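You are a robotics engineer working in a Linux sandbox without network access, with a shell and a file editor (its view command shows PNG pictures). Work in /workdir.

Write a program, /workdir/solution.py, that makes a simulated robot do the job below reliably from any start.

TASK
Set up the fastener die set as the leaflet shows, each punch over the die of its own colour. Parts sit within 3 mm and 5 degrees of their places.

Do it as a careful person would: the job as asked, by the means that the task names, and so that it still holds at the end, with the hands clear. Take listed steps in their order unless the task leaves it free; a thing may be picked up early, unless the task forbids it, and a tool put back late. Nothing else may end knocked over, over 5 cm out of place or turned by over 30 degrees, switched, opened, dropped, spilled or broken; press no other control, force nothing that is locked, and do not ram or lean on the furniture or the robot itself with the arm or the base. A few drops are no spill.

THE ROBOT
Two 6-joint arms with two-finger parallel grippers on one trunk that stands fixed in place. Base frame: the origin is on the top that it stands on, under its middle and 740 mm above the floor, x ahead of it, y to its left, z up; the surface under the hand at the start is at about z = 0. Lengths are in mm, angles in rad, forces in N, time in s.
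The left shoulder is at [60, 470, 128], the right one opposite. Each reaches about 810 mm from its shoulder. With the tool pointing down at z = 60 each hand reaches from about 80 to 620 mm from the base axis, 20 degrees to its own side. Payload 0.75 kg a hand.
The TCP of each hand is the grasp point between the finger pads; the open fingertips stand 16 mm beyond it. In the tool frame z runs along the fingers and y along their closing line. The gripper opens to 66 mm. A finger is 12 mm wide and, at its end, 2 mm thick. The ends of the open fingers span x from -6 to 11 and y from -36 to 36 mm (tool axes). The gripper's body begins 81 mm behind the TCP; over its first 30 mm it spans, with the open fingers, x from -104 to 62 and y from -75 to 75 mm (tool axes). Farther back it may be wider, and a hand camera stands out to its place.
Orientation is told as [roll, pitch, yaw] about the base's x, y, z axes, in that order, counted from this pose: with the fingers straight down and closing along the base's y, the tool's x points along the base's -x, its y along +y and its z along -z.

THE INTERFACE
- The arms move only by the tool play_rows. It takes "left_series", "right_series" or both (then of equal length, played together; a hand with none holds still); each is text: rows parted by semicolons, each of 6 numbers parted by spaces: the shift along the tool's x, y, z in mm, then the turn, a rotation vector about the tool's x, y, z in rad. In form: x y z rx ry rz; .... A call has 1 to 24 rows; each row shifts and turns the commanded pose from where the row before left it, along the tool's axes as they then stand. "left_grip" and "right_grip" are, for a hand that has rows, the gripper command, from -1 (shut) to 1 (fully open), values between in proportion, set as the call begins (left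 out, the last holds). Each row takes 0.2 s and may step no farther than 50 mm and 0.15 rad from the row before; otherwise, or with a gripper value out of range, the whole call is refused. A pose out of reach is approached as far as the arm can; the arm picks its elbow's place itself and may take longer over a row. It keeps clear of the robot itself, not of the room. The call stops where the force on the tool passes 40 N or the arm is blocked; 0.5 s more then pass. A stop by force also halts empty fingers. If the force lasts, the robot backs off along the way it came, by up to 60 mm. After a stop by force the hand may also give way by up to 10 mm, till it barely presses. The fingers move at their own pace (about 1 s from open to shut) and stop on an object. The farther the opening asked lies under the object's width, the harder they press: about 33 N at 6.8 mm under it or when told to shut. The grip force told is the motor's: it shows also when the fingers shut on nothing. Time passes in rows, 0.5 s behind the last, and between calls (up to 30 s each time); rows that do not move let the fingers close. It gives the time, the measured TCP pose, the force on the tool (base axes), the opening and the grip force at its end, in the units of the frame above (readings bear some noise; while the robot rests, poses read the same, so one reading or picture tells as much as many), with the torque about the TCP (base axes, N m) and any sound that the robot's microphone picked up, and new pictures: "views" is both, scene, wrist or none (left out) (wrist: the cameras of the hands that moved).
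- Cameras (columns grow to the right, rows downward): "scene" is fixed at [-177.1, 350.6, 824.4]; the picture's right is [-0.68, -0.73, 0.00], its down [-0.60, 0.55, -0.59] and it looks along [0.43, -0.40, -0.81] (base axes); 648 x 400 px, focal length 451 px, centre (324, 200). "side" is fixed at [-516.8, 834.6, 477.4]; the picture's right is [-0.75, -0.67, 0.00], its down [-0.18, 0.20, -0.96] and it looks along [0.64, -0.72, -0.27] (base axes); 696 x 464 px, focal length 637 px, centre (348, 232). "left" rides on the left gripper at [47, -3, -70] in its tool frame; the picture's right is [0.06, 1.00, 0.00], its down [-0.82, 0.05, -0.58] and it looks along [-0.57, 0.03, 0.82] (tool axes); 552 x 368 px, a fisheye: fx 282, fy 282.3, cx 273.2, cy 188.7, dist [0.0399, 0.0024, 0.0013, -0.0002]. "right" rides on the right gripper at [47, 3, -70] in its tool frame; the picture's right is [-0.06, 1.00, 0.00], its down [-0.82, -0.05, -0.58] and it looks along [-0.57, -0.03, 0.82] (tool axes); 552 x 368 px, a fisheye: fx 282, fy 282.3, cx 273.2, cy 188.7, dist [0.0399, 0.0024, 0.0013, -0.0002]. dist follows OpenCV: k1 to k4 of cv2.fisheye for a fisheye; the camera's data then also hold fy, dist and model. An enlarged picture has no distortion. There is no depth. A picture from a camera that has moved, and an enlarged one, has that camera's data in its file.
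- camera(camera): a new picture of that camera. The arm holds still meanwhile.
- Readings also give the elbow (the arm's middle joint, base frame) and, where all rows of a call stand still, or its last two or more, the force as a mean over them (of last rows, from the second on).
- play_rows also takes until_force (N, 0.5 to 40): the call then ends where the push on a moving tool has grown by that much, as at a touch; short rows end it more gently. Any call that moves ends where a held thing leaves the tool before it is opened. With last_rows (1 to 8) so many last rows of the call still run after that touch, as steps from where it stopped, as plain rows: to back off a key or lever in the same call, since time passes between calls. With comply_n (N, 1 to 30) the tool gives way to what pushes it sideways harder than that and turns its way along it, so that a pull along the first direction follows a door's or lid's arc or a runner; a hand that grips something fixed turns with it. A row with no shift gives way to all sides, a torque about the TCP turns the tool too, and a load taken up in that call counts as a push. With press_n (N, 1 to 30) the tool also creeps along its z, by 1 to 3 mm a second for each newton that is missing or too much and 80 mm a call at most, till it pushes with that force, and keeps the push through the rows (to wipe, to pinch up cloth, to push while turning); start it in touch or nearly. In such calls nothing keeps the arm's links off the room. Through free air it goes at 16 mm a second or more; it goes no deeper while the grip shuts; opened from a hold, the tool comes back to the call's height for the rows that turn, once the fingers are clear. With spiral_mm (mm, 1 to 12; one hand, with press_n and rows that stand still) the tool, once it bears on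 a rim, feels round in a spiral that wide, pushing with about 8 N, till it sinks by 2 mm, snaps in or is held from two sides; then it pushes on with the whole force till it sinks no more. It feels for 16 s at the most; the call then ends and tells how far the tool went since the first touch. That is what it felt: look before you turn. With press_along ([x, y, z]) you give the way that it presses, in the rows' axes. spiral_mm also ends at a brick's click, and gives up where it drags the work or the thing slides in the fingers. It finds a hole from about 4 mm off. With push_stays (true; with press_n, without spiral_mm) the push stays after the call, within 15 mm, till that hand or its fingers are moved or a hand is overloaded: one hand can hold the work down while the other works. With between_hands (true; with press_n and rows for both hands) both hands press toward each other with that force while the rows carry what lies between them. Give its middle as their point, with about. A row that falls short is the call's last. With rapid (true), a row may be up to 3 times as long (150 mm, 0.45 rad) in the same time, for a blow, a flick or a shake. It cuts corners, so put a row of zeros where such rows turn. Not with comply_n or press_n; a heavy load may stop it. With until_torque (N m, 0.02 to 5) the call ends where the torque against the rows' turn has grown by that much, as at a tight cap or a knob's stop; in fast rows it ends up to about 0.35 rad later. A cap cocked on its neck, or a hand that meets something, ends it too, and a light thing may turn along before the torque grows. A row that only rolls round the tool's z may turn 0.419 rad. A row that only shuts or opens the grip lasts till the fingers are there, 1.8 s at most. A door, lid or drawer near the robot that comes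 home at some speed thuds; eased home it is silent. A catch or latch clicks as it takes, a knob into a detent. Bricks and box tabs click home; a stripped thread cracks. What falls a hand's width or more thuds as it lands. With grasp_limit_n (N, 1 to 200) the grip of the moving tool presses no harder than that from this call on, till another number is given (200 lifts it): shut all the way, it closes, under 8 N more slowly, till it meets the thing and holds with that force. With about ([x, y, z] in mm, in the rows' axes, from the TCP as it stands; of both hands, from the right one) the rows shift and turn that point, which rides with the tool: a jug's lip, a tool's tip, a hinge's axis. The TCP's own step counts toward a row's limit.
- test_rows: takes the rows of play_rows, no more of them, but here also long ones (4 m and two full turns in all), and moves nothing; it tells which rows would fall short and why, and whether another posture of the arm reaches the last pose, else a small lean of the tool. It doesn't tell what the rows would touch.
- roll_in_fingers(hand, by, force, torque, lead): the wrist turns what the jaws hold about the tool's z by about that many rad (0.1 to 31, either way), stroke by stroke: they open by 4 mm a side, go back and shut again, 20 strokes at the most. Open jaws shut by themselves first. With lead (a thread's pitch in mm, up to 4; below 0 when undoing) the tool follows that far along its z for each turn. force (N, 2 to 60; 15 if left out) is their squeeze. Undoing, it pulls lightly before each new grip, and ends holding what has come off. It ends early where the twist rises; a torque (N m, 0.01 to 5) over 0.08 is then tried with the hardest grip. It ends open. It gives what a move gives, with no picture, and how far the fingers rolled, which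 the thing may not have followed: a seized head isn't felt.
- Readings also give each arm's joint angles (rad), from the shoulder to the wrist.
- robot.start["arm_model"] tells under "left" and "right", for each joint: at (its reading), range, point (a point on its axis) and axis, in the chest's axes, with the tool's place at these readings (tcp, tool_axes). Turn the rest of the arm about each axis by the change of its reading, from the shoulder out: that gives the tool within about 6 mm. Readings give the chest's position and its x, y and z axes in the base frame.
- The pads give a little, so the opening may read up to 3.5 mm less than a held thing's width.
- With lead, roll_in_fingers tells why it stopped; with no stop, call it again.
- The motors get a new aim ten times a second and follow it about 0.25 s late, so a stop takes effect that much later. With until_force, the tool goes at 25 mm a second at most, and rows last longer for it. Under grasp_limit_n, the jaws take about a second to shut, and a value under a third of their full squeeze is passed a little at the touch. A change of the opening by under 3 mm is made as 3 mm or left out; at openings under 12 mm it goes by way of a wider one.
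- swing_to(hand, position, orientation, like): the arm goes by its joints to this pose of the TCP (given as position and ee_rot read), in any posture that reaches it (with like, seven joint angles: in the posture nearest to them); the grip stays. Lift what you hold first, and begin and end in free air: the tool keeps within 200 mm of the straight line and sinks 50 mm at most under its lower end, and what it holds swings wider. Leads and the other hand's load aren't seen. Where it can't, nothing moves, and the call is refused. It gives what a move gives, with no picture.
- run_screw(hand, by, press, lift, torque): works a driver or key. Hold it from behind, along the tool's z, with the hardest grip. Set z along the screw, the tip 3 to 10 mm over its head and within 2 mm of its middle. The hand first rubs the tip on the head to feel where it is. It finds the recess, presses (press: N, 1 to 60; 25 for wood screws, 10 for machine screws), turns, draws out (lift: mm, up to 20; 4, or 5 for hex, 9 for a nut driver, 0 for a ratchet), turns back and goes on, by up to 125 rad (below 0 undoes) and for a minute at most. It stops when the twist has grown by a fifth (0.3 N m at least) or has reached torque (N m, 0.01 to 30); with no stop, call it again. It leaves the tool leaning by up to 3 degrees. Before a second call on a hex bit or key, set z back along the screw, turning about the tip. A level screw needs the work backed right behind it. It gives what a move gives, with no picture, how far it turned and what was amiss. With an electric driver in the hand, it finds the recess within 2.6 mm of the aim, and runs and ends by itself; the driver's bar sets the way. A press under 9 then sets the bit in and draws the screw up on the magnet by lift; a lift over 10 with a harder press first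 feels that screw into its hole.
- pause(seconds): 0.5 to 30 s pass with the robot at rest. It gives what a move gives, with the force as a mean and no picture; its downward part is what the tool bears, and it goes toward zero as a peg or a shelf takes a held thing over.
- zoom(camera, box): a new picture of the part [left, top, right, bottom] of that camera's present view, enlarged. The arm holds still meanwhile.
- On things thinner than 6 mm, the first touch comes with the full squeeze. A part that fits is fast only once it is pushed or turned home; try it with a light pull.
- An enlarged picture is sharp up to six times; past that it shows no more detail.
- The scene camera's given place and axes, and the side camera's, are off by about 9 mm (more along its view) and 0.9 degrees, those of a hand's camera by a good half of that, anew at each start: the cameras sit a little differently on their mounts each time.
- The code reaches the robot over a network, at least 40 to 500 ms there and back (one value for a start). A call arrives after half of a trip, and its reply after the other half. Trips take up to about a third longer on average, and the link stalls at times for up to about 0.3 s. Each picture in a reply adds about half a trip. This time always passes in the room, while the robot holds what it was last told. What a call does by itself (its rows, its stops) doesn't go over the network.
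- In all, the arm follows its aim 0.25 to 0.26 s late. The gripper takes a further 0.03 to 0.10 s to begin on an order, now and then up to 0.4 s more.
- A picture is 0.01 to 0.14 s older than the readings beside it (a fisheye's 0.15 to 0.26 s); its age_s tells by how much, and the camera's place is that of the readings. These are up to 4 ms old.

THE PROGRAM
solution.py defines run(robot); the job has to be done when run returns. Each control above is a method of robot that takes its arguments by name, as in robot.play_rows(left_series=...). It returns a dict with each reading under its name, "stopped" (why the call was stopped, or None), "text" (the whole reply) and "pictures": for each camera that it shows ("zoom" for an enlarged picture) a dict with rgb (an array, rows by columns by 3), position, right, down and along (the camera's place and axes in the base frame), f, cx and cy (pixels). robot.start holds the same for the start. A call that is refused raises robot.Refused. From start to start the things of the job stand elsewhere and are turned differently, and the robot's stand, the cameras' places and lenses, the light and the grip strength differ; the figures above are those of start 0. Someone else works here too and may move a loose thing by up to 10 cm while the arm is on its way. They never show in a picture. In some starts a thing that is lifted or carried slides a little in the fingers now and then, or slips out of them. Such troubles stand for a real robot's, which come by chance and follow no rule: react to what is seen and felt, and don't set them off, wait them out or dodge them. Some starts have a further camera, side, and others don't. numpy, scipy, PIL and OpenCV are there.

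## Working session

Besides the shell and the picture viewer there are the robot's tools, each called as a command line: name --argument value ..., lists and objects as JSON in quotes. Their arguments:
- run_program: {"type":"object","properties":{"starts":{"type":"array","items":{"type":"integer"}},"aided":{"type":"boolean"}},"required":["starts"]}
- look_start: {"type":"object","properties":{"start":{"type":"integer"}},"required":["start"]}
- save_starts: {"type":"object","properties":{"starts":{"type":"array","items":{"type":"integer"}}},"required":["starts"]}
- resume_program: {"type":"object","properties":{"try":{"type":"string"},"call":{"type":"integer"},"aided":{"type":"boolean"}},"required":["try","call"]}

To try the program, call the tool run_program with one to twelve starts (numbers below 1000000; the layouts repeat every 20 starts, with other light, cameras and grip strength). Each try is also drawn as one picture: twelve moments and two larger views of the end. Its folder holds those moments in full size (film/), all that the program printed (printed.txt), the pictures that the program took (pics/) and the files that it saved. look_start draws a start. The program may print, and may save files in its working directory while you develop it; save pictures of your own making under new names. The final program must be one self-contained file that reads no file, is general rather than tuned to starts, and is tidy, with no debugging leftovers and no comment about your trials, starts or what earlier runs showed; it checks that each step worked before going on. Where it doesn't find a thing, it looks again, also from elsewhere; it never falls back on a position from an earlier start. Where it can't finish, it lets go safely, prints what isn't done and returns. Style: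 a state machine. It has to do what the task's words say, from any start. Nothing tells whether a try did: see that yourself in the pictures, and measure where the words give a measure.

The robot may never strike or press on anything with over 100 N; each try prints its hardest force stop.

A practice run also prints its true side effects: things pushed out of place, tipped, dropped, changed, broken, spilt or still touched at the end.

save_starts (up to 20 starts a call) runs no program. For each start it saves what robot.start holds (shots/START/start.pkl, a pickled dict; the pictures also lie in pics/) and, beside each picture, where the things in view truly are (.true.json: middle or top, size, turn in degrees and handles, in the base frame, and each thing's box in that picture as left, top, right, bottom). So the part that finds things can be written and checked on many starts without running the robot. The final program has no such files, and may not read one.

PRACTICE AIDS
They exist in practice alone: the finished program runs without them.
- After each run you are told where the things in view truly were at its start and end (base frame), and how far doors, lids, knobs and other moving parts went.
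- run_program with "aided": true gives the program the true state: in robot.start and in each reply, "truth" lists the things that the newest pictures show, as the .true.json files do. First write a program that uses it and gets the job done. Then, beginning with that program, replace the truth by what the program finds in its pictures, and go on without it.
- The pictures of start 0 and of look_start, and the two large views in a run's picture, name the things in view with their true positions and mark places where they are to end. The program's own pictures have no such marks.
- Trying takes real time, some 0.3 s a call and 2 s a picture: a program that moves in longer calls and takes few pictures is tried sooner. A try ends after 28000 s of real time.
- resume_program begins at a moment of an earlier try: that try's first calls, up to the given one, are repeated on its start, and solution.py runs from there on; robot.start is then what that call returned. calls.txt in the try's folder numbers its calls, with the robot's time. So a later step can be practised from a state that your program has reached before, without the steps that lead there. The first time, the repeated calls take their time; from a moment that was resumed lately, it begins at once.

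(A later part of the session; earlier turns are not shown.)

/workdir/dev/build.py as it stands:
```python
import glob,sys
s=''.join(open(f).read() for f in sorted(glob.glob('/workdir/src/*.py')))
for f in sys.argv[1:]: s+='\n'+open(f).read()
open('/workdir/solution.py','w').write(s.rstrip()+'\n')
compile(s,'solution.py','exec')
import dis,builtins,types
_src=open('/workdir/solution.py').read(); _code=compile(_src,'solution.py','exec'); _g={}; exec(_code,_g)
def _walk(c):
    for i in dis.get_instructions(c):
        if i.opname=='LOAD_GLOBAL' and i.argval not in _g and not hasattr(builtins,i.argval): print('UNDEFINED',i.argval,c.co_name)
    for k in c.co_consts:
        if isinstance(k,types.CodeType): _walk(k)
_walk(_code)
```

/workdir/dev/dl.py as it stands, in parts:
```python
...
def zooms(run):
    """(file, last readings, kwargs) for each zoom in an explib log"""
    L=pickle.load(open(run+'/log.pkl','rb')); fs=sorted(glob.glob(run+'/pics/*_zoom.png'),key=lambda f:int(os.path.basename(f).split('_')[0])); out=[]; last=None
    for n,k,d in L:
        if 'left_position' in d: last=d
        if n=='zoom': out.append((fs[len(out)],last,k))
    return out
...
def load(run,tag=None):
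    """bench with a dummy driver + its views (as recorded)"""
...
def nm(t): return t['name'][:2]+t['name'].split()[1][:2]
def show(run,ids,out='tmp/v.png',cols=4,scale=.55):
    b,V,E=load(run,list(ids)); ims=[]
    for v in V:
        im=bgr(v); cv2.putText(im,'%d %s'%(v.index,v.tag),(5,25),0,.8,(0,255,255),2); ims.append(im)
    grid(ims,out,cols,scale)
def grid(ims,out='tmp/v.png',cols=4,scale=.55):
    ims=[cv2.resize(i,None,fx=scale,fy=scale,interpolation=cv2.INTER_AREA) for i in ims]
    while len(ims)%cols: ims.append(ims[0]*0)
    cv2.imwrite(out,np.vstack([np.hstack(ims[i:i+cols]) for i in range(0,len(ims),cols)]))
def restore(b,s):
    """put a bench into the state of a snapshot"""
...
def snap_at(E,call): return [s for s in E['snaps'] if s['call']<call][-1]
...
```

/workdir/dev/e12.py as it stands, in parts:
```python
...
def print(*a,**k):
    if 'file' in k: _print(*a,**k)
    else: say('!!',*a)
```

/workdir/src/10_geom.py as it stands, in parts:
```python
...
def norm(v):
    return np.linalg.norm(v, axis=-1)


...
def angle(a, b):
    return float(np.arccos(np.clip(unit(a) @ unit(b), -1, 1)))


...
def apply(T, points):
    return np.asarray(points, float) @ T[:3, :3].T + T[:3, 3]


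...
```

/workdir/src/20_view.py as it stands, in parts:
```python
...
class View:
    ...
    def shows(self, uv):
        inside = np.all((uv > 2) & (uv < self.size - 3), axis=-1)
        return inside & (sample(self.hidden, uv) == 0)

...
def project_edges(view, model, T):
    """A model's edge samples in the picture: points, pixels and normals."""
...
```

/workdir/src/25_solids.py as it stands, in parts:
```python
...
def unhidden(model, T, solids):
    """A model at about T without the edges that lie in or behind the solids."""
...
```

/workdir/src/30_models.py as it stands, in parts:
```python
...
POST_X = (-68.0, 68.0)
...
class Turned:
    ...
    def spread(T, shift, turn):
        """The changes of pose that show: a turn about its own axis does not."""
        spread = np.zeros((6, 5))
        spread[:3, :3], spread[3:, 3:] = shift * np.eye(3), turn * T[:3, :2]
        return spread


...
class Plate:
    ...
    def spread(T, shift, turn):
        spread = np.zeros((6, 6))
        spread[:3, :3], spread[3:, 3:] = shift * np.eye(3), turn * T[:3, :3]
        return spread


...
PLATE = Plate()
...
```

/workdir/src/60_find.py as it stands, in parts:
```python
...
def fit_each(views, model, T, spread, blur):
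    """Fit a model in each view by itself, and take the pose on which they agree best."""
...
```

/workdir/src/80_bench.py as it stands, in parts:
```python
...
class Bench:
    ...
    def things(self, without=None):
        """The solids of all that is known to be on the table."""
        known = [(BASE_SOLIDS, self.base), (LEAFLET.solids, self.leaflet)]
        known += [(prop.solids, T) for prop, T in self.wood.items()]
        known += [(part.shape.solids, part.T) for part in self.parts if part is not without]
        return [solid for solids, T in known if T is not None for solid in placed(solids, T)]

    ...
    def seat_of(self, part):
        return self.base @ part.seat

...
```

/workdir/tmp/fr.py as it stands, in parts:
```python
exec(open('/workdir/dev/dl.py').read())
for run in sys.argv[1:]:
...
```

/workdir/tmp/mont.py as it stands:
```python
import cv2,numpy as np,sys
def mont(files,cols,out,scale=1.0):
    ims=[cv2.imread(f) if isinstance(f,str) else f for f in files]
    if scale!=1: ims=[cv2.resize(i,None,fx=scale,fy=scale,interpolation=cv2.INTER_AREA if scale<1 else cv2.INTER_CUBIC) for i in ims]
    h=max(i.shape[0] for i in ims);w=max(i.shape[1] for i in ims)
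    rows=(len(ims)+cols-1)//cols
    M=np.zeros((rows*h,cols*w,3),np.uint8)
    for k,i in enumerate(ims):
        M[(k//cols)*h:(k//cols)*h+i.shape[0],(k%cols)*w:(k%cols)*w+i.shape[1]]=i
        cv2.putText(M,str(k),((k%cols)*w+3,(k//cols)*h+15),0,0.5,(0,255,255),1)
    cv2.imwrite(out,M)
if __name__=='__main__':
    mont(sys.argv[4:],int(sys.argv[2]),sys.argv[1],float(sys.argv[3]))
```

```bash
cd /workdir && cat > tmp/a1.py <<'E'
exec(open('/workdir/dev/dl.py').read())
R='runs/030_start7006'
fs=sorted(glob.glob(R+'/pics/*_zoom.png'),key=lambda f:int(os.path.basename(f).split('_')[0]))
print(len(fs),fs[148:155])
ims=[]
for i in [149,150,151,152,153,166,167,168]:
    im=cv2.imread(fs[i]); cv2.putText(im,os.path.basename(fs[i]),(5,25),0,.8,(0,255,255),2); ims.append(im)
grid(ims,'tmp/v.png',4,.8)
E
python tmp/a1.py
```

```text
526 ['runs/030_start7006/pics/619_zoom.png', 'runs/030_start7006/pics/636_zoom.png', 'runs/030_start7006/pics/637_zoom.png', 'runs/030_start7006/pics/641_zoom.png', 'runs/030_start7006/pics/645_zoom.png', 'runs/030_start7006/pics/649_zoom.png', 'runs/030_start7006/pics/653_zoom.png']
```

View /workdir/tmp/v.png

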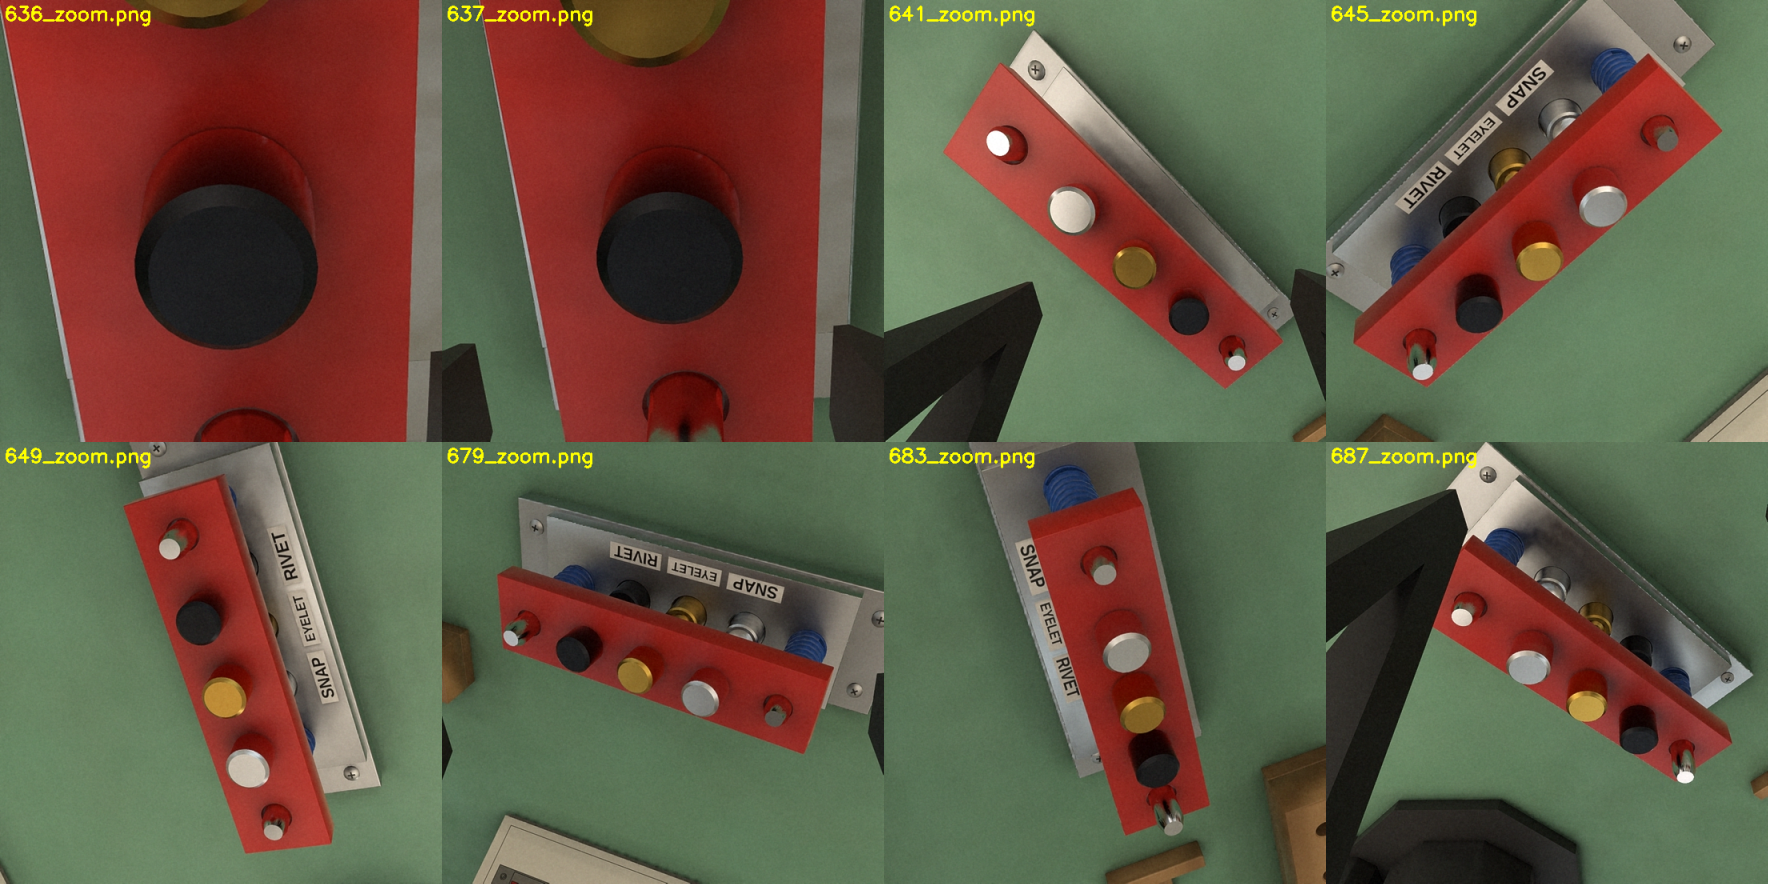

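```bash
cd /workdir && cat src/60_find.py && cat > tmp/a2.py <<'E'
exec(open('/workdir/dev/dl.py').read())
for R in sorted(glob.glob('runs/02[35678]_*')):
    V0,E=pickle.load(open(R+'/views.pkl','rb'))
    ids=[i for i,m in enumerate(V0) if m['tag']=='verify']
    if len(ids)<4: continue
    ids=[i for i in ids if i>ids[-1]-3]
    b,V,E=load(R,ids); restore(b,snap_at(E,V[0].meta['call']))
    out=[]
    for p in b.parts:
        if not p.seated: continue
        seat=b.seat_of(p); model=unhidden(p.shape.edges,seat,b.things(p))
        plain=[v for v in V if v.shows(project_edges(v,model,seat)[1]).sum()>45]
        if plain:
            fit=fit_each(plain,model,seat,p.shape.spread(seat,1.5,.03),1.5)
            ends=[(x,0,0) for x in POST_X] if p.shape is PLATE else [(0,0,0)]
            off=norm(apply(fit.T,ends)[:,None]-apply(seat,ends)).min(1).max()
            out.append('%s %d %.2f %.1f %.1f'%(p.name[:2]+p.name.split()[1][:2],len(plain),fit.support,off,57.3*angle(fit.T[:3,2],seat[:3,2])))
    print(R[5:],' | '.join(out))
E
python tmp/a2.py
```

```text
# ---------------------------------------------------------------- finding things in pictures

WORK_AREA = box((-320, -585, -1), (680, 585, 1))
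PLAN_CELL = 2.5
PLAN = np.dstack(np.meshgrid(np.arange(-500, 900, PLAN_CELL), np.arange(-650, 650, PLAN_CELL), 0)).astype(np.float32)


def plan_of(views, colours, z):
    """A map of the table at height z: the share of the views that show one of the colours there, nan if unseen."""
    sums = np.zeros(PLAN.shape[:2] + (2,), np.float32)
    cell_to_point = np.array([[PLAN_CELL, 0, 0, 0], [0, PLAN_CELL, 0, 0], [*PLAN[0, 0, :2], z, 1]]).T
    for view in views:
        lens = np.array([[view.f, 0, view.centre[0], 0], [0, view.f, view.centre[1], 0], [0, 0, 1, 0]])
        layers = np.dstack([view.coloured(*colours) & (view.hidden == 0), view.hidden == 0]).astype(np.float32)
        sums += cv2.warpPerspective(layers, lens @ inv(view.T) @ cell_to_point, PLAN.shape[1::-1],
                                    flags=cv2.INTER_LINEAR | cv2.WARP_INVERSE_MAP)
    return np.where(sums[..., 1] > 0.5, sums[..., 0] / np.maximum(sums[..., 1], 0.5), np.nan)


def match_outline(inside, around, solids, count):
    """The poses on the table where the solids' outline has most of one map within it and of another around it."""
    inside, around = np.nan_to_num(inside, nan=0.55), np.nan_to_num(around, nan=0.3)
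    n = int(max(norm(solid.hull()[:, :2]).max() for solid in solids) / PLAN_CELL) + 8
    grid = np.dstack(np.meshgrid(np.arange(-n, n + 1), np.arange(-n, n + 1), 1)) * PLAN_CELL
    best, best_yaw = np.zeros((2,) + inside.shape, np.float32)
    for yaw in np.arange(0, 180, 5) * DEG:
        away = distance_to(solids, grid @ rot(yaw * EZ))
        score = sum(cv2.filter2D(layer, -1, np.float32(zone / zone.sum()), borderType=cv2.BORDER_CONSTANT)
                    for layer, zone in ((inside, away < 0), (around, (away > 2) & (away < 16))))
        best_yaw[score > best] = yaw
        best = np.maximum(best, score)
    return [(best[i, j], pose(PLAN[i, j], rot(best_yaw[i, j] * EZ))) for i, j in peaks(best, count, 13)]


def sight_base(view, T):
    """Fit the base in a view whose camera may be some degrees off, so that it only seems to be near T."""
    eye, guesses = view.T[:3, 3], []
    ray, n = T[:3, 3] - eye, int(0.04 * view.f)
    for spin, stretch in itertools.product(np.arange(-7.5, 8, 2.5), (-0.07, -0.035, 0, 0.035, 0.07)):
        guess = nudged(T, np.r_[stretch * ray, spin * DEG * unit(ray)])
        scores = slide(view, base_edges, guess, n, 4)
        for i, j in peaks(scores, 3, 5):
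            swing = turn_onto(ray, view.rays(view.project(T[:3, 3]) + 4 * np.array([j - n, i - n])))
            guesses.append((scores[i, j], pose(eye, swing) @ shifted(guess, -eye)))
    guesses.sort(key=lambda guess: -guess[0])
    spread = [15] * 3 + [0.07] * 3
    fit = max((refine([view], base_edges, guess, spread, blur) for _, guess in guesses[:4] for blur in (2, 4)),
              key=lambda fit: fit.score)
    return polish([view], base_edges, fit, spread)


ON_TABLE = np.diag([8, 8, 1, 0.005, 0.005, 0.08])       # how a flat thing may differ from its outline's match


def showing(views, model, T):
    """The views that show a good share of a model."""
    return [view for view in views if view.shows(project_edges(view, model, T)[1]).mean() > 0.15]


def best_fit(views, model, guesses, spread, blur):
    views = showing(views, model, guesses[0])
    fits = [refine(views, model, guess, spread, blur) for guess in guesses if views]
    return max(fits, key=lambda fit: fit.support, default=Fit(guesses[0]))


def find_leaflet(views, base):
    """The leaflet covers a patch where no view shows the table, and it faces the base."""
    green = np.clip(5 * plan_of(views, ["green"], 0), 0, 1)
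    fits = [(score, best_fit(views, LEAFLET.edges, [T if (inv(T) @ base)[1, 3] < 0 else half_turned(T)], ON_TABLE, 8))
            for score, T in match_outline(1 - green, green, LEAFLET.boxes[:1], 3)]
    return max(fits, key=lambda item: item[0] + item[1].score)[1]


def cover_red(views, T, reach):
    """The pose within reach of T, leaning any way, in which the plate's outline best covers what the views show
    as red; and the share of the outline that is red."""
    corners = box_corners(-PLATE.solids[0].half, PLATE.solids[0].half)
    reds = [(view.coloured("red")[::4, ::4], view.hidden[::4, ::4] == 0) for view in views]
    layers = [np.uint8(np.dstack([red & seen, ~red & seen])) for red, seen in reds]

    def posed(x):
        return shifted(T @ pose(rotation=Rotation.from_euler("xyz", x[3:]).as_matrix()), x[:3])

    def covered(x):
        points, sums = apply(posed(x), corners), np.zeros(2)
        for view, layer in zip(views, layers):
            mask = np.zeros(layer.shape[:2], np.uint8)
            cv2.fillConvexPoly(mask, cv2.convexHull(np.int32(view.project(points))), 1, shift=2)
            sums += np.multiply(cv2.mean(layer, mask)[:2], cv2.countNonZero(mask))
        return sums

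    bounds = [(-limit, limit) for limit in (reach, reach, reach, 1.6, 0.7, 0.4)]
    x = differential_evolution(lambda x: covered(x) @ [-1, 0.6], bounds, maxiter=40, popsize=12, seed=0, polish=False).x
    return posed(x), covered(x)[0] / max(covered(x).sum(), 1)


def find_plate(views):
    """The plate's rough pose, or None."""
    matches = []
    for z in (14, 45, 76, 107):
        red = plan_of(views, ["red"], z)
        score, T = match_outline(np.nan_to_num(red), 1 - red, PLATE.solids, 1)[0]
        matches.append((score, shifted(T, z * EZ)))
    _, T = max(matches, key=lambda match: match[0])
    T, share = cover_red(showing(views, PLATE.edges, T), T, 45)
    return T if share > 0.6 else None


def find_wood(views, prop):
    wood = plan_of(views, ["wood"], 1.6 * prop.boxes[0].half[2])
    around = np.clip(2 * plan_of(views, ["green"], 0), 0, 1)
    return max((best_fit(views, prop.edges, [T], ON_TABLE, 4) for _, T in match_outline(wood, around, prop.boxes, 3)),
               key=lambda fit: fit.support)


def odd_spots(views):
    """The places where something small stands out from the table, the plainest first."""
    score = 0
    for z in (8, 22, 37):
        odd = 1 - plan_of(views, ["green"], z)
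        seen, odd = np.float32(np.isfinite(odd)), np.nan_to_num(odd)
        around = (cv2.blur(odd, (37, 37)) + 0.03) / (cv2.blur(seen, (37, 37)) + 0.03)
        score = np.maximum(score, cv2.GaussianBlur(odd, (0, 0), 1.8) - 2 * np.maximum(around - 0.12, 0))
    score[WORK_AREA.distance(PLAN) > 0] = 0
    spots = []
    for i, j in peaks(score, 30, 5):
        if score[i, j] > 0.35 and all(norm(PLAN[i, j, :2] - spot[:2]) > 17 for spot in spots):
            spots.append(PLAN[i, j] + 20 * EZ)
    return spots


UPRIGHT = np.array([EZ, -EZ])
ANY_WAY = np.array([rot(lean * DEG * heading(yaw)) @ EZ for lean in (0, 15, 30, 45, 60, 76, 90, 110, 135, 180)
                    for yaw in np.linspace(0, 2 * np.pi, 1 + int(31 * np.sin(lean * DEG)), False)])
NEARBY = np.mgrid[-15:16, -15:16, -3:38].reshape(3, -1).T
AIM_DOUBT = np.diag([1.2] * 3 + [0.01] * 3) ** 2      # how far two calibrated views may disagree


def fit_each(views, model, T, spread, blur):
    """Fit a model in each view by itself, and take the pose on which they agree best."""
    fits = [refine([view], model, T, spread, blur) for view in views]
    weights = [np.linalg.inv(4 * np.linalg.inv(fit.weight + 1e-3 * np.eye(6)) + AIM_DOUBT) for fit in fits]
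    change = np.linalg.solve(sum(weights), sum(w @ change_to(T, fit.T) for w, fit in zip(weights, fits)))
    seen = np.array([fit.seen for fit in fits]) + 1e-6
    return Fit(nudged(T, change), np.average([fit.support for fit in fits], weights=seen), seen.mean(), sum(weights))


def search_part(views, shape, spot, axes):
    """The best fit of a round part near spot, with its axis near one of axes."""
    guesses = []
    for axis in axes:
        T = shifted(resting(shape, pose(spot, turn_onto(EZ, axis))), max(spot[2] - 30, 0) * EZ)
        scores = 0
        for view in views:
            cell = max(2, round(view.pixels_per_mm(spot)))
            match = cv2.dilate(slide(view, shape.edges, T, 36, cell), np.ones((2, 2), np.uint8))
            scores += sample(match, (view.project(T[:3, 3] + NEARBY) - view.project(T[:3, 3])) / cell + 36.5)
        for k in {scores.argmax(), np.argmax(scores * (NEARBY[:, 2] ** 2 < 2))}:
            guesses.append((scores[k], shifted(T, NEARBY[k])))
    guesses.sort(key=lambda guess: -guess[0])
    turn = 0.02 if axes is UPRIGHT else 0.15
    fits = [fit_each(views, shape.edges, T, shape.spread(T, 1.5, turn), 1.5) for _, T in guesses[:8]]
    T = max(fits, key=lambda fit: fit.support).T
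    for blur in (1.2, 0.8):
        fit = fit_each(views, shape.edges, T, shape.spread(T, 0.7, turn / 3), blur)
        T = fit.T
    return fit


def search_near(view, shape, T, spread, covers):
    """The best fit of a part in one view, from guesses strewn about T and slid to where they match best."""
    scale, reach = view.pixels_per_mm(T[:3, 3]), int(norm(spread.T).max())
    cell = max(2, round(0.35 * scale))
    n, guesses = int(1.5 * reach * scale / cell) + 1, []
    for noise in np.random.default_rng(0).normal(size=(50 * reach, spread.shape[1])):
        guess = nudged(T, spread @ noise)
        scores = slide(view, shape.edges, guess, n, cell)
        i, j = peaks(scores, 1, 3)[0]
        guesses.append((scores[i, j], shifted(guess, view.T[:3, :2] @ [j - n, i - n] * cell / scale)))
    guesses.sort(key=lambda guess: -guess[0])
    model = unhidden(shape.edges, T, covers)
    starts = [T] + [guess for _, guess in guesses[:6 + 2 * reach]]
    fits = [refine([view], model, start, spread, blur, T) for start in starts for blur in (0.7, 1.4)]
    return polish([view], model, max(fits, key=lambda fit: fit.score), spread, T)


def search_plate(views, T):
    """The best fit of the plate near T, however it leans."""
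    guesses = [T @ pose(rotation=rot((roll * EX + pitch * EY) * DEG))
               for roll in range(-90, 90, 9) for pitch in (-3, 3)]
    fit = max((fit_each(views, PLATE.edges, guess if guess[2, 2] > 0 else upended(guess), PLATE.spread(T, 4, 0.1), 3)
               for guess in guesses), key=lambda fit: fit.support)
    for blur in (1.5, 1):
        fit = fit_each(views, PLATE.edges, fit.T, PLATE.spread(T, 1, 0.02), blur)
    return fit


def finish_of(views, solids):
    """The finish that a part shows within its outline."""
    tones = []
    for view in views:
        inside = np.any([view.hull_mask(solid.hull()) for solid in solids], axis=0) & (view.hidden == 0)
        tones.append(view.tones[inside] - view.table_tones)
    light, _, warm = np.vstack(tones).mean(0)
    return min(FINISHES, key=lambda name: np.hypot(0.4 * (light - FINISHES[name][0]), warm - FINISHES[name][1]))


def recognise(views, spot, parts, axes):
    """Which of the small parts, if any, the views show near spot: (support, part, pose)."""
    found = [(0.0, None, None)]
    for shape, kinds in ((PLAIN_DIE, DIES.values()), (PUNCH, [PUNCH]), (SPRING, [SPRING])):
        fit = search_part(views, shape, spot, axes)
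        if fit.support > 0.4 and fit.seen > 0.3:
            finish = finish_of(views, placed(shape.solids, fit.T))
            part = next((part for part in parts if part.finish == finish and part.shape in kinds), None)
            if (finish == "blue") == (shape is SPRING):
                found.append((fit.support, part, part and right_way_round(views, part.shape, fit.T)))
    return max(found, key=lambda item: item[0] + 0.08 * (item[1] is not None))


def right_way_round(views, shape, T):
    """A die's outline is the same end for end; its working end tells which way it stands."""
    return max((T, upended(T)), key=lambda T: dish_evidence(views, shape, T)) if shape in DIES.values() else T


def dish_evidence(views, shape, T):
    """How plainly the views show a die's working end at the +z end of T; below zero if that end is bare."""
    evidence, rim = 0.0, shape.rims[norm(shape.rims[:, :2]) < 8]
    for view in views:
        fit = refine([view], PLAIN_DIE.edges, T, shape.spread(T, 1, 0.01), 1.2)
        if unit(view.T[:3, 3] - T[:3, 3]) @ T[:3, 2] > 0.25 and fit.seen > 0.8:
            evidence += refine([view], lambda eye: rim, fit.T, shape.spread(T, 0.1, 0.001), 0.3).support - 0.25
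    return evidence


023_start402 pupl 3 0.85 1.1 0.0 | snpu 3 0.80 0.7 0.3 | eypu 3 0.82 0.8 0.2 | ripu 3 0.71 0.4 0.2
023_start408 pupl 3 0.83 0.9 2.2 | snpu 3 0.72 1.1 0.2 | eypu 3 0.73 1.1 0.1 | ripu 3 0.62 0.9 0.5
023_start417 pupl 3 0.87 0.8 0.7 | snpu 3 0.77 0.6 0.2 | eypu 3 0.83 0.3 0.3 | ripu 3 0.74 0.7 0.2
023_start437 pupl 3 0.84 0.9 0.9 | snpu 3 0.89 0.7 0.3 | eypu 3 0.89 0.5 0.1 | ripu 3 0.81 0.8 0.2
025_start400 pupl 3 0.89 0.6 0.3 | snpu 3 0.76 0.9 0.4 | eypu 3 0.81 0.9 0.2 | ripu 3 0.79 0.2 0.2
025_start403 pupl 3 0.83 0.5 1.0 | snpu 3 0.79 1.0 0.3 | eypu 3 0.81 0.8 0.4 | ripu 3 0.72 0.7 0.2
025_start406 pupl 3 0.80 1.2 0.4 | snpu 3 0.74 0.7 0.9 | eypu 3 0.73 0.5 0.8 | ripu 3 0.64 0.9 0.3
025_start411 sndi 1 0.79 0.8 0.5 | eydi 1 0.70 0.4 0.4 | ridi 1 0.78 0.7 0.4 | pupl 3 0.86 0.5 1.0 | snpu 3 0.87 0.8 0.2 | eypu 3 0.82 0.7 0.2 | ripu 3 0.82 0.7 0.1
025_start412 pupl 3 0.89 0.9 0.2 | snpu 3 0.81 0.8 0.2 | eypu 3 0.83 0.6 0.4 | ripu 3 0.81 0.8 0.1
025_start413 sndi 1 0.66 0.6 1.7 | eydi 1 0.61 0.5 1.3 | pupl 3 0.82 1.6 0.2 | snpu 3 0.77 1.0 1.1 | eypu 3 0.77 0.9 0.6 | ripu 3 0.61 0.9 0.1
026_start401 pupl 3 0.86 1.2 0.2 | snpu 3 0.78 0.6 0.3 | eypu 3 0.81 0.6 0.4 | ripu 3 0.75 0.8 0.6
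026_start404 pupl 3 0.86 0.9 0.0 | snpu 3 0.72 0.7 0.5 | eypu 3 0.82 0.5 0.2 | ripu 3 0.78 0.5 0.4
026_start405 pupl 3 0.89 0.7 0.1 | snpu 3 0.86 1.0 0.4 | eypu 3 0.89 0.3 0.5 | ripu 3 0.77 0.3 0.1
026_start407 sndi 1 0.74 0.7 0.1 | eydi 1 0.72 0.7 0.8 | ridi 1 0.66 0.7 0.9 | pupl 3 0.78 0.9 0.6 | snpu 3 0.84 0.6 0.4 | eypu 3 0.81 0.7 0.2 | ripu 3 0.73 0.3 0.2
026_start409 pupl 3 0.88 1.1 0.2 | snpu 3 0.79 0.3 0.1 | eypu 3 0.79 0.3 0.3 | ripu 3 0.78 0.5 0.4
026_start410 pupl 3 0.88 0.4 1.8 | snpu 3 0.86 0.5 0.1 | eypu 3 0.88 0.5 0.2 | ripu 2 0.78 0.4 0.4
027_start414 sndi 1 0.78 0.3 0.8 | eydi 1 0.74 0.4 1.7 | pupl 3 0.87 1.0 0.3 | snpu 3 0.78 0.8 0.2 | eypu 3 0.83 1.0 0.1 | ripu 3 0.78 0.9 0.3
027_start415 sndi 1 0.72 0.4 0.5 | eydi 1 0.61 0.6 0.6 | ridi 1 0.55 0.4 0.5 | pupl 3 0.85 1.5 0.3 | snpu 3 0.78 0.5 0.5 | eypu 3 0.82 0.5 0.2 | ripu 3 0.73 1.0 0.2
027_start416 sndi 1 0.77 0.4 0.4 | eydi 1 0.64 0.7 0.3 | pupl 3 0.87 0.9 0.0 | snpu 3 0.78 0.6 0.2 | eypu 3 0.77 0.8 0.3 | ripu 3 0.74 0.9 0.3
027_start418 pupl 3 0.82 1.1 1.2 | snpu 3 0.87 0.5 0.2 | eypu 3 0.88 0.9 0.2 | ripu 3 0.73 0.6 0.2
027_start419 pupl 3 0.81 1.4 0.5 | snpu 3 0.82 0.7 0.5 | eypu 3 0.82 0.7 0.2 | ripu 3 0.82 0.7 0.1
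027_start428 pupl 3 0.84 1.6 0.3 | snpu 3 0.73 0.5 0.6 | eypu 3 0.74 0.3 0.1 | ripu 3 0.71 0.9 0.3
028_start5002 pupl 3 0.77 1.0 0.6 | snpu 3 0.80 0.7 0.2 | eypu 3 0.81 0.8 0.1 | ripu 3 0.82 0.6 0.1
028_start5006 pupl 3 0.84 0.5 2.4 | snpu 3 0.74 0.6 0.6 | eypu 3 0.76 0.3 0.1 | ripu 3 0.73 0.3 0.1
028_start5008 sndi 1 0.67 0.4 1.1 | eydi 1 0.71 0.4 2.1 | pupl 3 0.88 1.3 0.2 | snpu 3 0.81 0.8 0.3 | eypu 3 0.77 0.8 0.2 | ripu 3 0.79 0.6 0.3
028_start5013 sndi 1 0.72 0.5 0.3 | eydi 1 0.68 0.5 0.4 | ridi 1 0.59 0.5 0.5 | pupl 3 0.85 0.9 0.2 | snpu 3 0.84 0.8 0.9 | eypu 3 0.84 0.6 0.6 | ripu 3 0.69 0.1 0.3
028_start5015 sndi 1 0.79 0.8 0.7 | eydi 1 0.61 0.5 0.4 | ridi 1 0.57 0.5 0.3 | pupl 3 0.85 1.6 0.3 | snpu 3 0.76 0.5 0.3 | eypu 3 0.81 0.5 0.1 | ripu 3 0.70 1.0 0.1
028_start5019 pupl 3 0.79 0.7 0.2 | snpu 3 0.81 1.0 0.1 | eypu 3 0.83 0.7 0.1 | ripu 3 0.84 0.6 0.2
```

```bash
cd /workdir && cat src/40_arm.py | sed -n 1,245p
```

```text
# ---------------------------------------------------------------- the arms

TOOL_DOWN = np.diag([-1.0, 1.0, -1.0])
# How far an arm may differ from its readings: joint zeros, the camera on the hand, the arm on its stand.
ARM_SPREAD = np.r_[0.025, 0.012, 0.015, 0.05, 0.03, 0.06, [5] * 3, [0.007] * 3, [2.5] * 3, [0.008] * 3]
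# The joints keep away from a stretched elbow and a straight wrist.
HANDY_RANGE = np.array([[-np.inf, -1.0, 0.55, -1.75, 0.25, -np.inf], [np.inf, np.inf, 2.65, 1.75, np.inf, np.inf]])

PAD = np.array([3.4, 0.0, 10.0])        # the point between the fingertips that holds a part, in the tool's frame
FULL_OPENING = 66.0
HAND_BODY = np.vstack([solid.balls(36) for solid in (
    box((-35, -76, -105), (25, 76, -78)), box((25, -18, -108), (62, 18, -60)),
    box((-112, -24, -148), (-30, 24, -100)), box((-35, -33, -200), (35, 33, -105)))])
TRUNK = [rod((0, 0, 0), (0, 0, 48), 50), rod((0, 0, 0), (0, 0, 105), 42), rod((0, 0, 70), (-230, 0, 890), 26)]
GUARDED_FOOT = Solid(pose(60 * EZ), (91, 91, 17), 78)       # of an arm: the robot keeps its fingers well off this
TABLE = box((-2000, -2000, -500), (2000, 2000, 0), False)


def finger_section(length):
    """The x and y range of a finger so far from its tip, y counted outward from the tip's inner edge."""
    return (max(-1.65 - 0.48 * length, -32), 8.4 + 0.23 * length), (0.1 * length, min(1.5 + 0.5 * length, 30))


def finger_balls(opening, lengths):
    balls = []
    for length in lengths:
        (back, front), (inner, outer) = finger_section(length)
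        radius = (outer - inner) / 2
        for x in np.linspace(back + 0.7 * radius, front - 0.7 * radius, 4):
            balls += [(x, side * (opening / 2 + inner + radius), 15.5 - length, 1.1 * radius) for side in (-1, 1)]
    return np.array(balls)


def carried(balls, T):
    """The centres and radii of balls that ride on the tool, for each of its poses T."""
    return balls[:, :3] @ T[:, :3, :3].transpose(0, 2, 1) + T[:, None, :3, 3], balls[:, 3]


def finger_hulls(opening):
    for side in (-1, 1):
        sections = [(length, *finger_section(length)) for length in (0, 25, 50, 65)]
        yield np.array([(x, side * (opening / 2 + y), 15.5 - length)
                        for length, xs, ys in sections for x in xs for y in ys])


def turns(axis, angles):
    """Rotation matrices about y (axis 1) or z (axis 2)."""
    R = np.zeros(np.shape(angles) + (3, 3))
    i, j = (axis + 1) % 3, (axis + 2) % 3
    R[..., axis, axis] = 1
    R[..., i, i] = R[..., j, j] = np.cos(angles)
    R[..., j, i] = np.sin(angles)
    R[..., i, j] = -R[..., j, i]
    return R


class Friction:
    """How far each joint's command has to lead it: by middle + half to turn it up, by middle - half to turn it
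    down. Both are learnt as the arm moves; the shoulder's grow with the weight that it holds out."""

    scatter = np.array([1.2, 3.0, 4.0, 2.5, 3.0, 3.0]) / 1000

    def __init__(self):
        self.state = np.array([[0, -17, -9, 0, 0, 0], [5, 10, 8, 2, 2, 4.5]]).T / 1000
        self.doubt = self.scatter[:, None, None] ** 2 * np.diag([1, 0.3])

    @staticmethod
    def burden(q):
        return np.array([1, 0.2 + 0.6 * (np.sin(q[1] + 0.2) + np.sin(q[1] + q[2])), 1, 1, 1, 1])

    def lead(self, q, sense=0):
        return (self.state[:, 0] + sense * self.state[:, 1]) * self.burden(q)

    def unsettle(self, travel):
        self.doubt += self.scatter[:, None, None] ** 2 * np.diag([1, 0.05]) * min(0.02 + 3 * travel, 1)

    def observe(self, q, sense, lead):
        for j in np.nonzero(sense)[0]:
            h = np.array([1, sense[j]]) * self.burden(q)[j]
            gain = self.doubt[j] @ h / (h @ self.doubt[j] @ h + self.scatter[j] ** 2)
            self.state[j] += gain * np.clip(lead[j] - self.state[j] @ h, -4 * self.scatter[j], 4 * self.scatter[j])
            self.doubt[j] -= np.outer(gain, h @ self.doubt[j])
        self.state[:, 1] = np.maximum(self.state[:, 1], 0.0005)


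class Arm:
    """One arm's kinematics. Joint angles are always those of the readings; the 'read' pose is what the robot
    takes them for, and the true pose is where the calibration puts the hand."""

    def __init__(self, name, start):
        model = start["arm_model"][name]
        points = np.array(model["point"])
        upper = points[3] - points[1]
        self.name = name
        self.sign = float(np.sign(model["axis"][0][2]))
        self.shoulder = points[1] + np.round(start["chest position"])
        self.lengths = norm(upper), norm(points[5] - points[3]), norm(model["tcp"] - points[5])
        self.crook = np.arctan2(upper @ heading(self.sign * model["at"][0]), upper[2]) - model["at"][1]
        self.limits = np.clip(np.delete(model["range"], 2, 0).T, *HANDY_RANGE)
        self.read_mount = inv(self.reading(start)) @ camera_pose(start["pictures"][name])
        self.correct(np.zeros(len(ARM_SPREAD)))
        self.update(start)
        self.aim = self.q.copy()
        self.friction = Friction()
        self.sense = np.zeros(6)    # which way each joint was last turned
        self.barred = []    # postures that the arm could not get to, or past
        self.load = []      # the solids of what the hand holds, in the tool's frame

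    def correct(self, errors):
        self.zeros = errors[:6]
        self.mount = nudged(self.read_mount, errors[6:12])
        self.stand = nudged(pose(self.shoulder), errors[12:]) @ pose(-self.shoulder)

    def reading(self, reply):
        R = Rotation.from_euler("xyz", reply[self.name + "_ee_rot"]).as_matrix() @ TOOL_DOWN
        return pose(reply[self.name + "_position"], R)

    def update(self, reply):
        q = np.delete(reply[self.name + "_joint angles"], 2)
        self.q = q + np.linalg.pinv(self.jacobian(q)[:3]) @ (reply[self.name + "_position"] - self.links(q)[0][:3, 3])
        self.opening = float(reply[self.name + "_opening"])
        self.force = np.array(reply[self.name + "_force"], float)

    def links(self, q):
        """The read poses of the tool, with the places of elbow and wrist."""
        q = np.moveaxis(q, -1, 0)
        swivel = turns(2, self.sign * q[0])
        forearm = swivel @ turns(1, q[1] + q[2])
        elbow = self.shoulder + self.lengths[0] * (swivel @ turns(1, q[1] + self.crook))[..., 2]
        wrist = elbow + self.lengths[1] * forearm[..., 2]
        T = np.zeros(q.shape[1:] + (4, 4))
        T[..., :3, :3] = forearm @ turns(2, self.sign * q[3]) @ turns(1, q[4]) @ turns(2, self.sign * q[5])
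        T[..., :3, 3], T[..., 3, 3] = wrist + self.lengths[2] * T[..., :3, 2], 1
        return T, elbow, wrist

    def jacobian(self, q):
        T = self.links(q + 1e-5 * np.eye(7, 6))[0]
        return np.hstack([T[:6, :3, 3] - T[6, :3, 3], rotvec(T[:6, :3, :3] @ T[6, :3, :3].T)]).T / 1e-5

    def read_joints(self, T):
        upper, fore, hand = self.lengths
        wrist = T[..., :3, 3] - hand * T[..., :3, 2] - self.shoulder
        span = norm(wrist)
        swivel, lean = np.arctan2(wrist[..., 1], wrist[..., 0]), np.arccos(wrist[..., 2] / span)
        raised = lean - np.arccos(np.clip((upper ** 2 + span ** 2 - fore ** 2) / (2 * upper * span), -1, 1))
        bent = lean + np.arccos(np.clip((fore ** 2 + span ** 2 - upper ** 2) / (2 * fore * span), -1, 1))
        M = np.swapaxes(turns(2, swivel) @ turns(1, bent), -1, -2) @ T[..., :3, :3]
        return np.stack([self.sign * swivel, raised - self.crook, bent - raised + self.crook,
                         self.sign * np.arctan2(M[..., 1, 2], M[..., 0, 2]), np.arccos(np.clip(M[..., 2, 2], -1, 1)),
                         self.sign * np.arctan2(M[..., 2, 1], -M[..., 2, 0])], -1)

    def tool_at(self, q):
        return self.stand @ self.links(q + self.zeros)[0]

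    def joints_for(self, T):
        return self.read_joints(inv(self.stand) @ T) - self.zeros

    @property
    def tool(self):
        return self.tool_at(self.q)

    def easy_aim(self):
        """The command under which the arm stays where it is and pushes on nothing."""
        return self.q + self.friction.lead(self.q)

    def slack(self, q):
        return np.minimum(q - self.limits[0], self.limits[1] - q).min(-1)

    def balls(self, q, opening, loaded=True, margin=0.0):
        """Groups of balls around the arm and its load in each of the postures q; the hand's body gets a margin."""
        T, elbow, wrist = self.links(q + self.zeros)
        T = self.stand @ T
        on_tool = [finger_balls(opening, (1, 3, 6, 9.5, 14, 20)), finger_balls(opening, (26, 33, 42, 52, 65, 80))]
        on_tool += [HAND_BODY + [0, 0, 0, margin]] + [solid.balls(15) for solid in self.load if loaded]
        groups = [carried(balls, T) for balls in on_tool]
        share = np.linspace(0, 1, 7)[:, None]
        groups.append((wrist[:, None] + share * (elbow - wrist)[:, None], np.array([55, 50, 42, 42, 42, 45, 60])))
        groups.append((elbow[:, None] + share[1:4] * (self.shoulder - elbow)[:, None], np.array([60, 55, 50])))
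        return groups

    def own_room(self, q, opening):
        """How far the hand keeps from its own arm, and from where the robot will not let it go."""
        T, elbow, wrist = self.links(q)
        centres, radii = carried(finger_balls(opening, (1, 6, 14, 28, 50, 80)), T)
        rooms = [GUARDED_FOOT.distance(centres - self.shoulder * [1, 1, 0]) - radii - 22]
        off_barred = np.abs(q[:, None] - np.reshape(self.barred, (-1, 6))) / [0.15, 0.1, 0.1, 0.3, 0.2, 0.5]
        rooms.append(30 * (off_barred.max(2) - 1))
        centres, radii = carried(HAND_BODY[HAND_BODY[:, 2] > -150], T)
        for end, radius in ((wrist, 15), (self.shoulder, 30)):
            link, off = (end - elbow)[:, None], centres - elbow[:, None]
            share = np.clip((off * link).sum(2) / (link ** 2).sum(2), 0, 0.85)
            rooms.append(norm(off - share[..., None] * link) - radii - radius)
        return np.hstack(rooms).min(1)

    def room(self, q, solids, opening, loaded=True, margin=0.0):
        """How far each of the postures q keeps from each solid, and last from the arm itself."""
        return np.c_[clearances(solids, self.balls(q, opening, loaded, margin)), self.own_room(q, opening)]

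    def stand_solids(self):
        foot = self.shoulder * [1, 1, 0]
        return [rod(foot, foot + 14 * EZ, 112), rod(foot, foot + 170 * EZ, 75),
                box(foot + [-200, -60, 0], foot + [0, 60, 65])]

    def moving_solids(self, q):
        tool, elbow, wrist = self.links(q + self.zeros)
        return [rod(self.shoulder, elbow + 60 * unit(elbow - self.shoulder), 70),
                rod(elbow, wrist + 50 * unit(wrist - elbow), 50),
                box((-112, -76, -230), (62, 76, -55)).moved(tool), box((-32, -62, -60), (28, 62, 16)).moved(tool)]


class Calibration:
    """Learns the arms' errors and the die base's place together, from hand-camera sightings of the base."""

    def __init__(self, arms, base):
        self.arms, self.anchor, self.base = arms, base, base
        self.x = np.zeros(3 + len(ARM_SPREAD) * len(arms))
        self.sightings = {arm: [] for arm in arms}

    def add(self, arm, view, fit):
        """Keep where the base lay as seen from the camera, and how sure that is."""
        noise = 4 * np.linalg.inv(fit.weight + 1e-6 * np.eye(6)) + np.diag([0.15] * 3 + [0.001] * 3) ** 2
        self.sightings[arm].append((view.q, inv(view.T) @ fit.T, np.linalg.inv(np.linalg.cholesky(noise))))
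        for _ in range(3):
            misses = self.misses(self.x)
            J = np.array([(self.misses(self.x + 1e-3 * e) - misses).ravel() for e in np.eye(len(self.x))]).T / 1e-3
            step, w = np.zeros_like(self.x), np.ones(misses.size)
            for _ in range(4):
                step = -np.linalg.solve(J.T @ (J * w[:, None]) + np.eye(len(step)), J.T @ (w * misses.ravel()) + self.x)
                w = np.repeat(1 / (1 + ((misses + (J @ step).reshape(-1, 6)) ** 2).sum(1) / 40), 6)
            self.x = self.x + step
        self.misses(self.x)

    def misses(self, x):
        self.base = nudged(self.anchor, np.array([15 * x[0], 15 * x[1], 0, 0, 0, 0.03 * x[2]]))
        rows = []
        for arm, errors in zip(self.arms, x[3:].reshape(len(self.arms), -1)):
            arm.correct(errors * ARM_SPREAD)
            if self.sightings[arm]:
                q, seen, sureness = (np.array(column) for column in zip(*self.sightings[arm]))
                T = arm.tool_at(q) @ arm.mount @ seen
                miss = np.hstack([T[:, :3, 3] - self.base[:3, 3], rotvec(T[:, :3, :3] @ self.base[:3, :3].T)])
                rows.append(np.einsum("nij,nj->ni", sureness, miss))
        return np.vstack(rows)
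```

```bash
cd /workdir && cp solution.py bak/final_029.py && python dev/build.py dev/log.py dev/e9.py && md5sum solution.py
```

```text
97ca280d0102605bf1894a414464a6ba  solution.py
```

run_program --starts '[7006]' --aided true

```text
start 7006: the program ran to its end; ended at 1003 s after 629 calls; force stops 0; side effects: none; picture: runs/031_start7006/film.png
truly, at the start (base frame, mm): snap die middle [152.0, 231.0, 12.0], turned -70.0 degrees; snap punch middle [331.0, -458.0, 19.0], turned 84.0 degrees; eyelet die middle [446.0, -166.0, 12.0], turned 82.0 degrees; eyelet punch middle [246.0, -262.0, 31.0], turned 29.0 degrees; rivet die middle [143.0, -56.0, 12.0], turned 148.0 degrees; rivet punch middle [358.0, -281.0, 19.0], turned 145.0 degrees; die spring middle [229.0, -119.0, 20.0], turned 79.0 degrees; die spring middle [185.0, 56.0, 20.0], turned 160.0 degrees; punch plate middle [232.0, -318.0, 7.0], turned -42.0 degrees; plate rest middle [368.0, -368.0, 6.0], turned -45.0 degrees; punch holder middle [417.0, -276.0, 17.0], turned -45.0 degrees; leaflet middle [673.0, 305.0, 133.0], turned 135.0 degrees; leaflet middle [385.0, 108.0, 133.0], turned -45.0 degrees; reel cheek middle [693.0, 608.0, 9.0], turned 135.0 degrees
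truly, at the end (base frame, mm): snap die middle [167.0, -153.0, 24.0], turned -43.0 degrees; snap punch middle [166.0, -153.0, 72.0], turned -154.0 degrees; eyelet die middle [191.0, -177.0, 24.0], turned 35.0 degrees; eyelet punch middle [191.0, -176.0, 72.0], turned -133.0 degrees; rivet die middle [215.0, -201.0, 24.0], turned 48.0 degrees; rivet punch middle [215.0, -200.0, 72.0], turned -131.0 degrees; die spring middle [239.0, -224.0, 42.0], turned 96.0 degrees; die spring middle [142.0, -128.0, 42.0], turned 177.0 degrees; punch plate middle [191.0, -176.0, 69.0], turned 135.0 degrees; plate rest middle [368.0, -368.0, 6.0], turned -45.0 degrees; punch holder middle [417.0, -276.0, 17.0], turned -45.0 degrees; leaflet middle [385.0, 108.0, 133.0], turned -45.0 degrees
GRASP: the right arm was stopped: stopped in row 7 (right hand): the held thing left the tool; the commanded pose is now the measured one
The die set is set up.
```

```bash
cd /workdir && python dev/build.py && md5sum solution.py && grep -E "learn|seat v|!!" runs/031_start7006/say.txt | cut -c1-150; sed -i "s#'runs/02\[35678\]_\*'#sys.argv[1]#" tmp/a2.py; python tmp/a2.py 'runs/031*'; diff <(head -150 runs/030_start7006/calls.txt | awk '{print $4}') <(head -150 runs/031_start7006/calls.txt| awk '{print $4}') | head -5; head -12 runs/030_start7006/calls.txt | cut -c1-200; cat runs/030_start7006/pics/641_zoom.json | head -c 900
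```

```text
5ee65db553d8685faaa1d46fc211d605  solution.py
9 learn left [312.  81. 408.] sup 0.83 seen 0.86 [ 0.    0.   28.69 -3.88  0.24  0.  ]
15 learn left [100.   1. 420.] sup 0.81 seen 1.00 [-19.7   -2.79   7.05  -0.97   1.22  -1.86]
19 learn left [400. 100. 421.] sup 0.80 seen 1.00 [-0.08 -0.94  0.42 -0.62  0.14  0.05]
23 learn left [  2. 302. 421.] sup 0.70 seen 1.00 [-0.43  2.12  1.5  -0.12  0.05 -0.18]
28 learn left [-99.  99. 498.] sup 0.65 seen 1.00 [-1.64  0.16 -0.58  0.12  0.03 -0.07]
35 learn right [ 201. -199.  421.] sup 0.72 seen 1.00 [-23.72   7.13   1.16   1.64   3.34  -4.95]
40 learn right [ 299. -199.  421.] sup 0.79 seen 1.00 [ 6.13  4.25  1.21  1.56 -0.1  -1.82]
46 learn right [   3. -300.  419.] sup 0.86 seen 1.00 [ 2.51  0.02 -2.73  0.32  0.1  -0.01]
52 learn right [  1. -99. 419.] sup 0.85 seen 1.00 [ 0.62 -0.15 -0.39  0.2  -0.18  0.04]
57 learn right [ 298. -500.  421.] sup 0.83 seen 1.00 [ 1.04 -0.07  0.67  0.09  0.3   0.03]
139 learn left [ 99.  -1. 261.] sup 0.74 seen 1.00 [ 0.97  1.54 -1.1  -0.01 -0.13  0.15]
143 learn left [101. 100. 338.] sup 0.74 seen 0.99 [-1.05  0.95 -0.25  0.01 -0.09 -0.09]
147 learn left [ 101. -100.  340.] sup 0.77 seen 0.99 [ 0.02 -0.11 -0.87  0.03 -0.02  0.03]
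154 learn right [ 201. -202.  261.] sup 0.76 seen 1.00 [ 0.14 -0.31  0.   -0.05  0.09  0.06]
158 learn right [ 200. -200.  258.] sup 0.78 seen 1.00 [ 0.3   0.1  -0.51  0.06  0.07  0.08]
162 learn right [  -0. -300.  259.] sup 0.85 seen 1.00 [ 0.62 -0.17  0.09  0.01 -0.13 -0.08]
272   seat v90 [ 0.1  0.6 -0.7  0.  -0.1  0. ]
303   seat v96 [ 0.1  0.4 -0.5  0.  -0.1  0.1]
334   seat v102 [ 0.   0.3 -0.4 -0.  -0.3  0.1]
368   seat v108 [ 0.1  0.  -0.6  0.1 -0.2  0. ]
399   seat v114 [ 0.4  0.3 -0.2  0.1 -0.1  0. ]
450   seat v123 [0. 0. 0. 0. 0. 0.]
483   seat v130 [ 0.6  0.4 -0.8 -0.  -0.1 -0.2]
505 !! GRASP: the right arm was stopped: stopped in row 7 (right hand): the held thing left the tool; the commanded pose is now the measured one
569   seat v155 [ 0.2 -0.1 -0.6  0.  -0.   0.1]
602   seat v162 [ 0.1  0.6 -0.5  0.2  0.1  0.2]
629 !! The die set is set up.
031_start7006 pupl 3 0.88 1.2 0.3 | snpu 3 0.81 0.7 0.2 | eypu 3 0.80 0.9 0.3 | ripu 3 0.74 0.8 0.3
32a33
> play_rows
41a43,44
> play_rows
> play_rows
1 1.4 s swing_to
2 3.4 s play_rows
3 4.2 s swing_to
4 9.6 s play_rows
5 10.7 s pause
6 10.8 s zoom
7 11.0 s zoom
8 11.1 s zoom
9 12.6 s zoom
10 14.1 s swing_to
11 19.6 s play_rows
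12 25.0 s play_rows
{"position": [212.0, -141.6, 258.1], "right": [0.9919, -0.1144, -0.0552], "down": [-0.0835, -0.9146, 0.3956], "along": [-0.0958, -0.3877, -0.9168], "f": 464.8, "cx": 364.5, "cy": 421.8, "age_s": 0.202}
```

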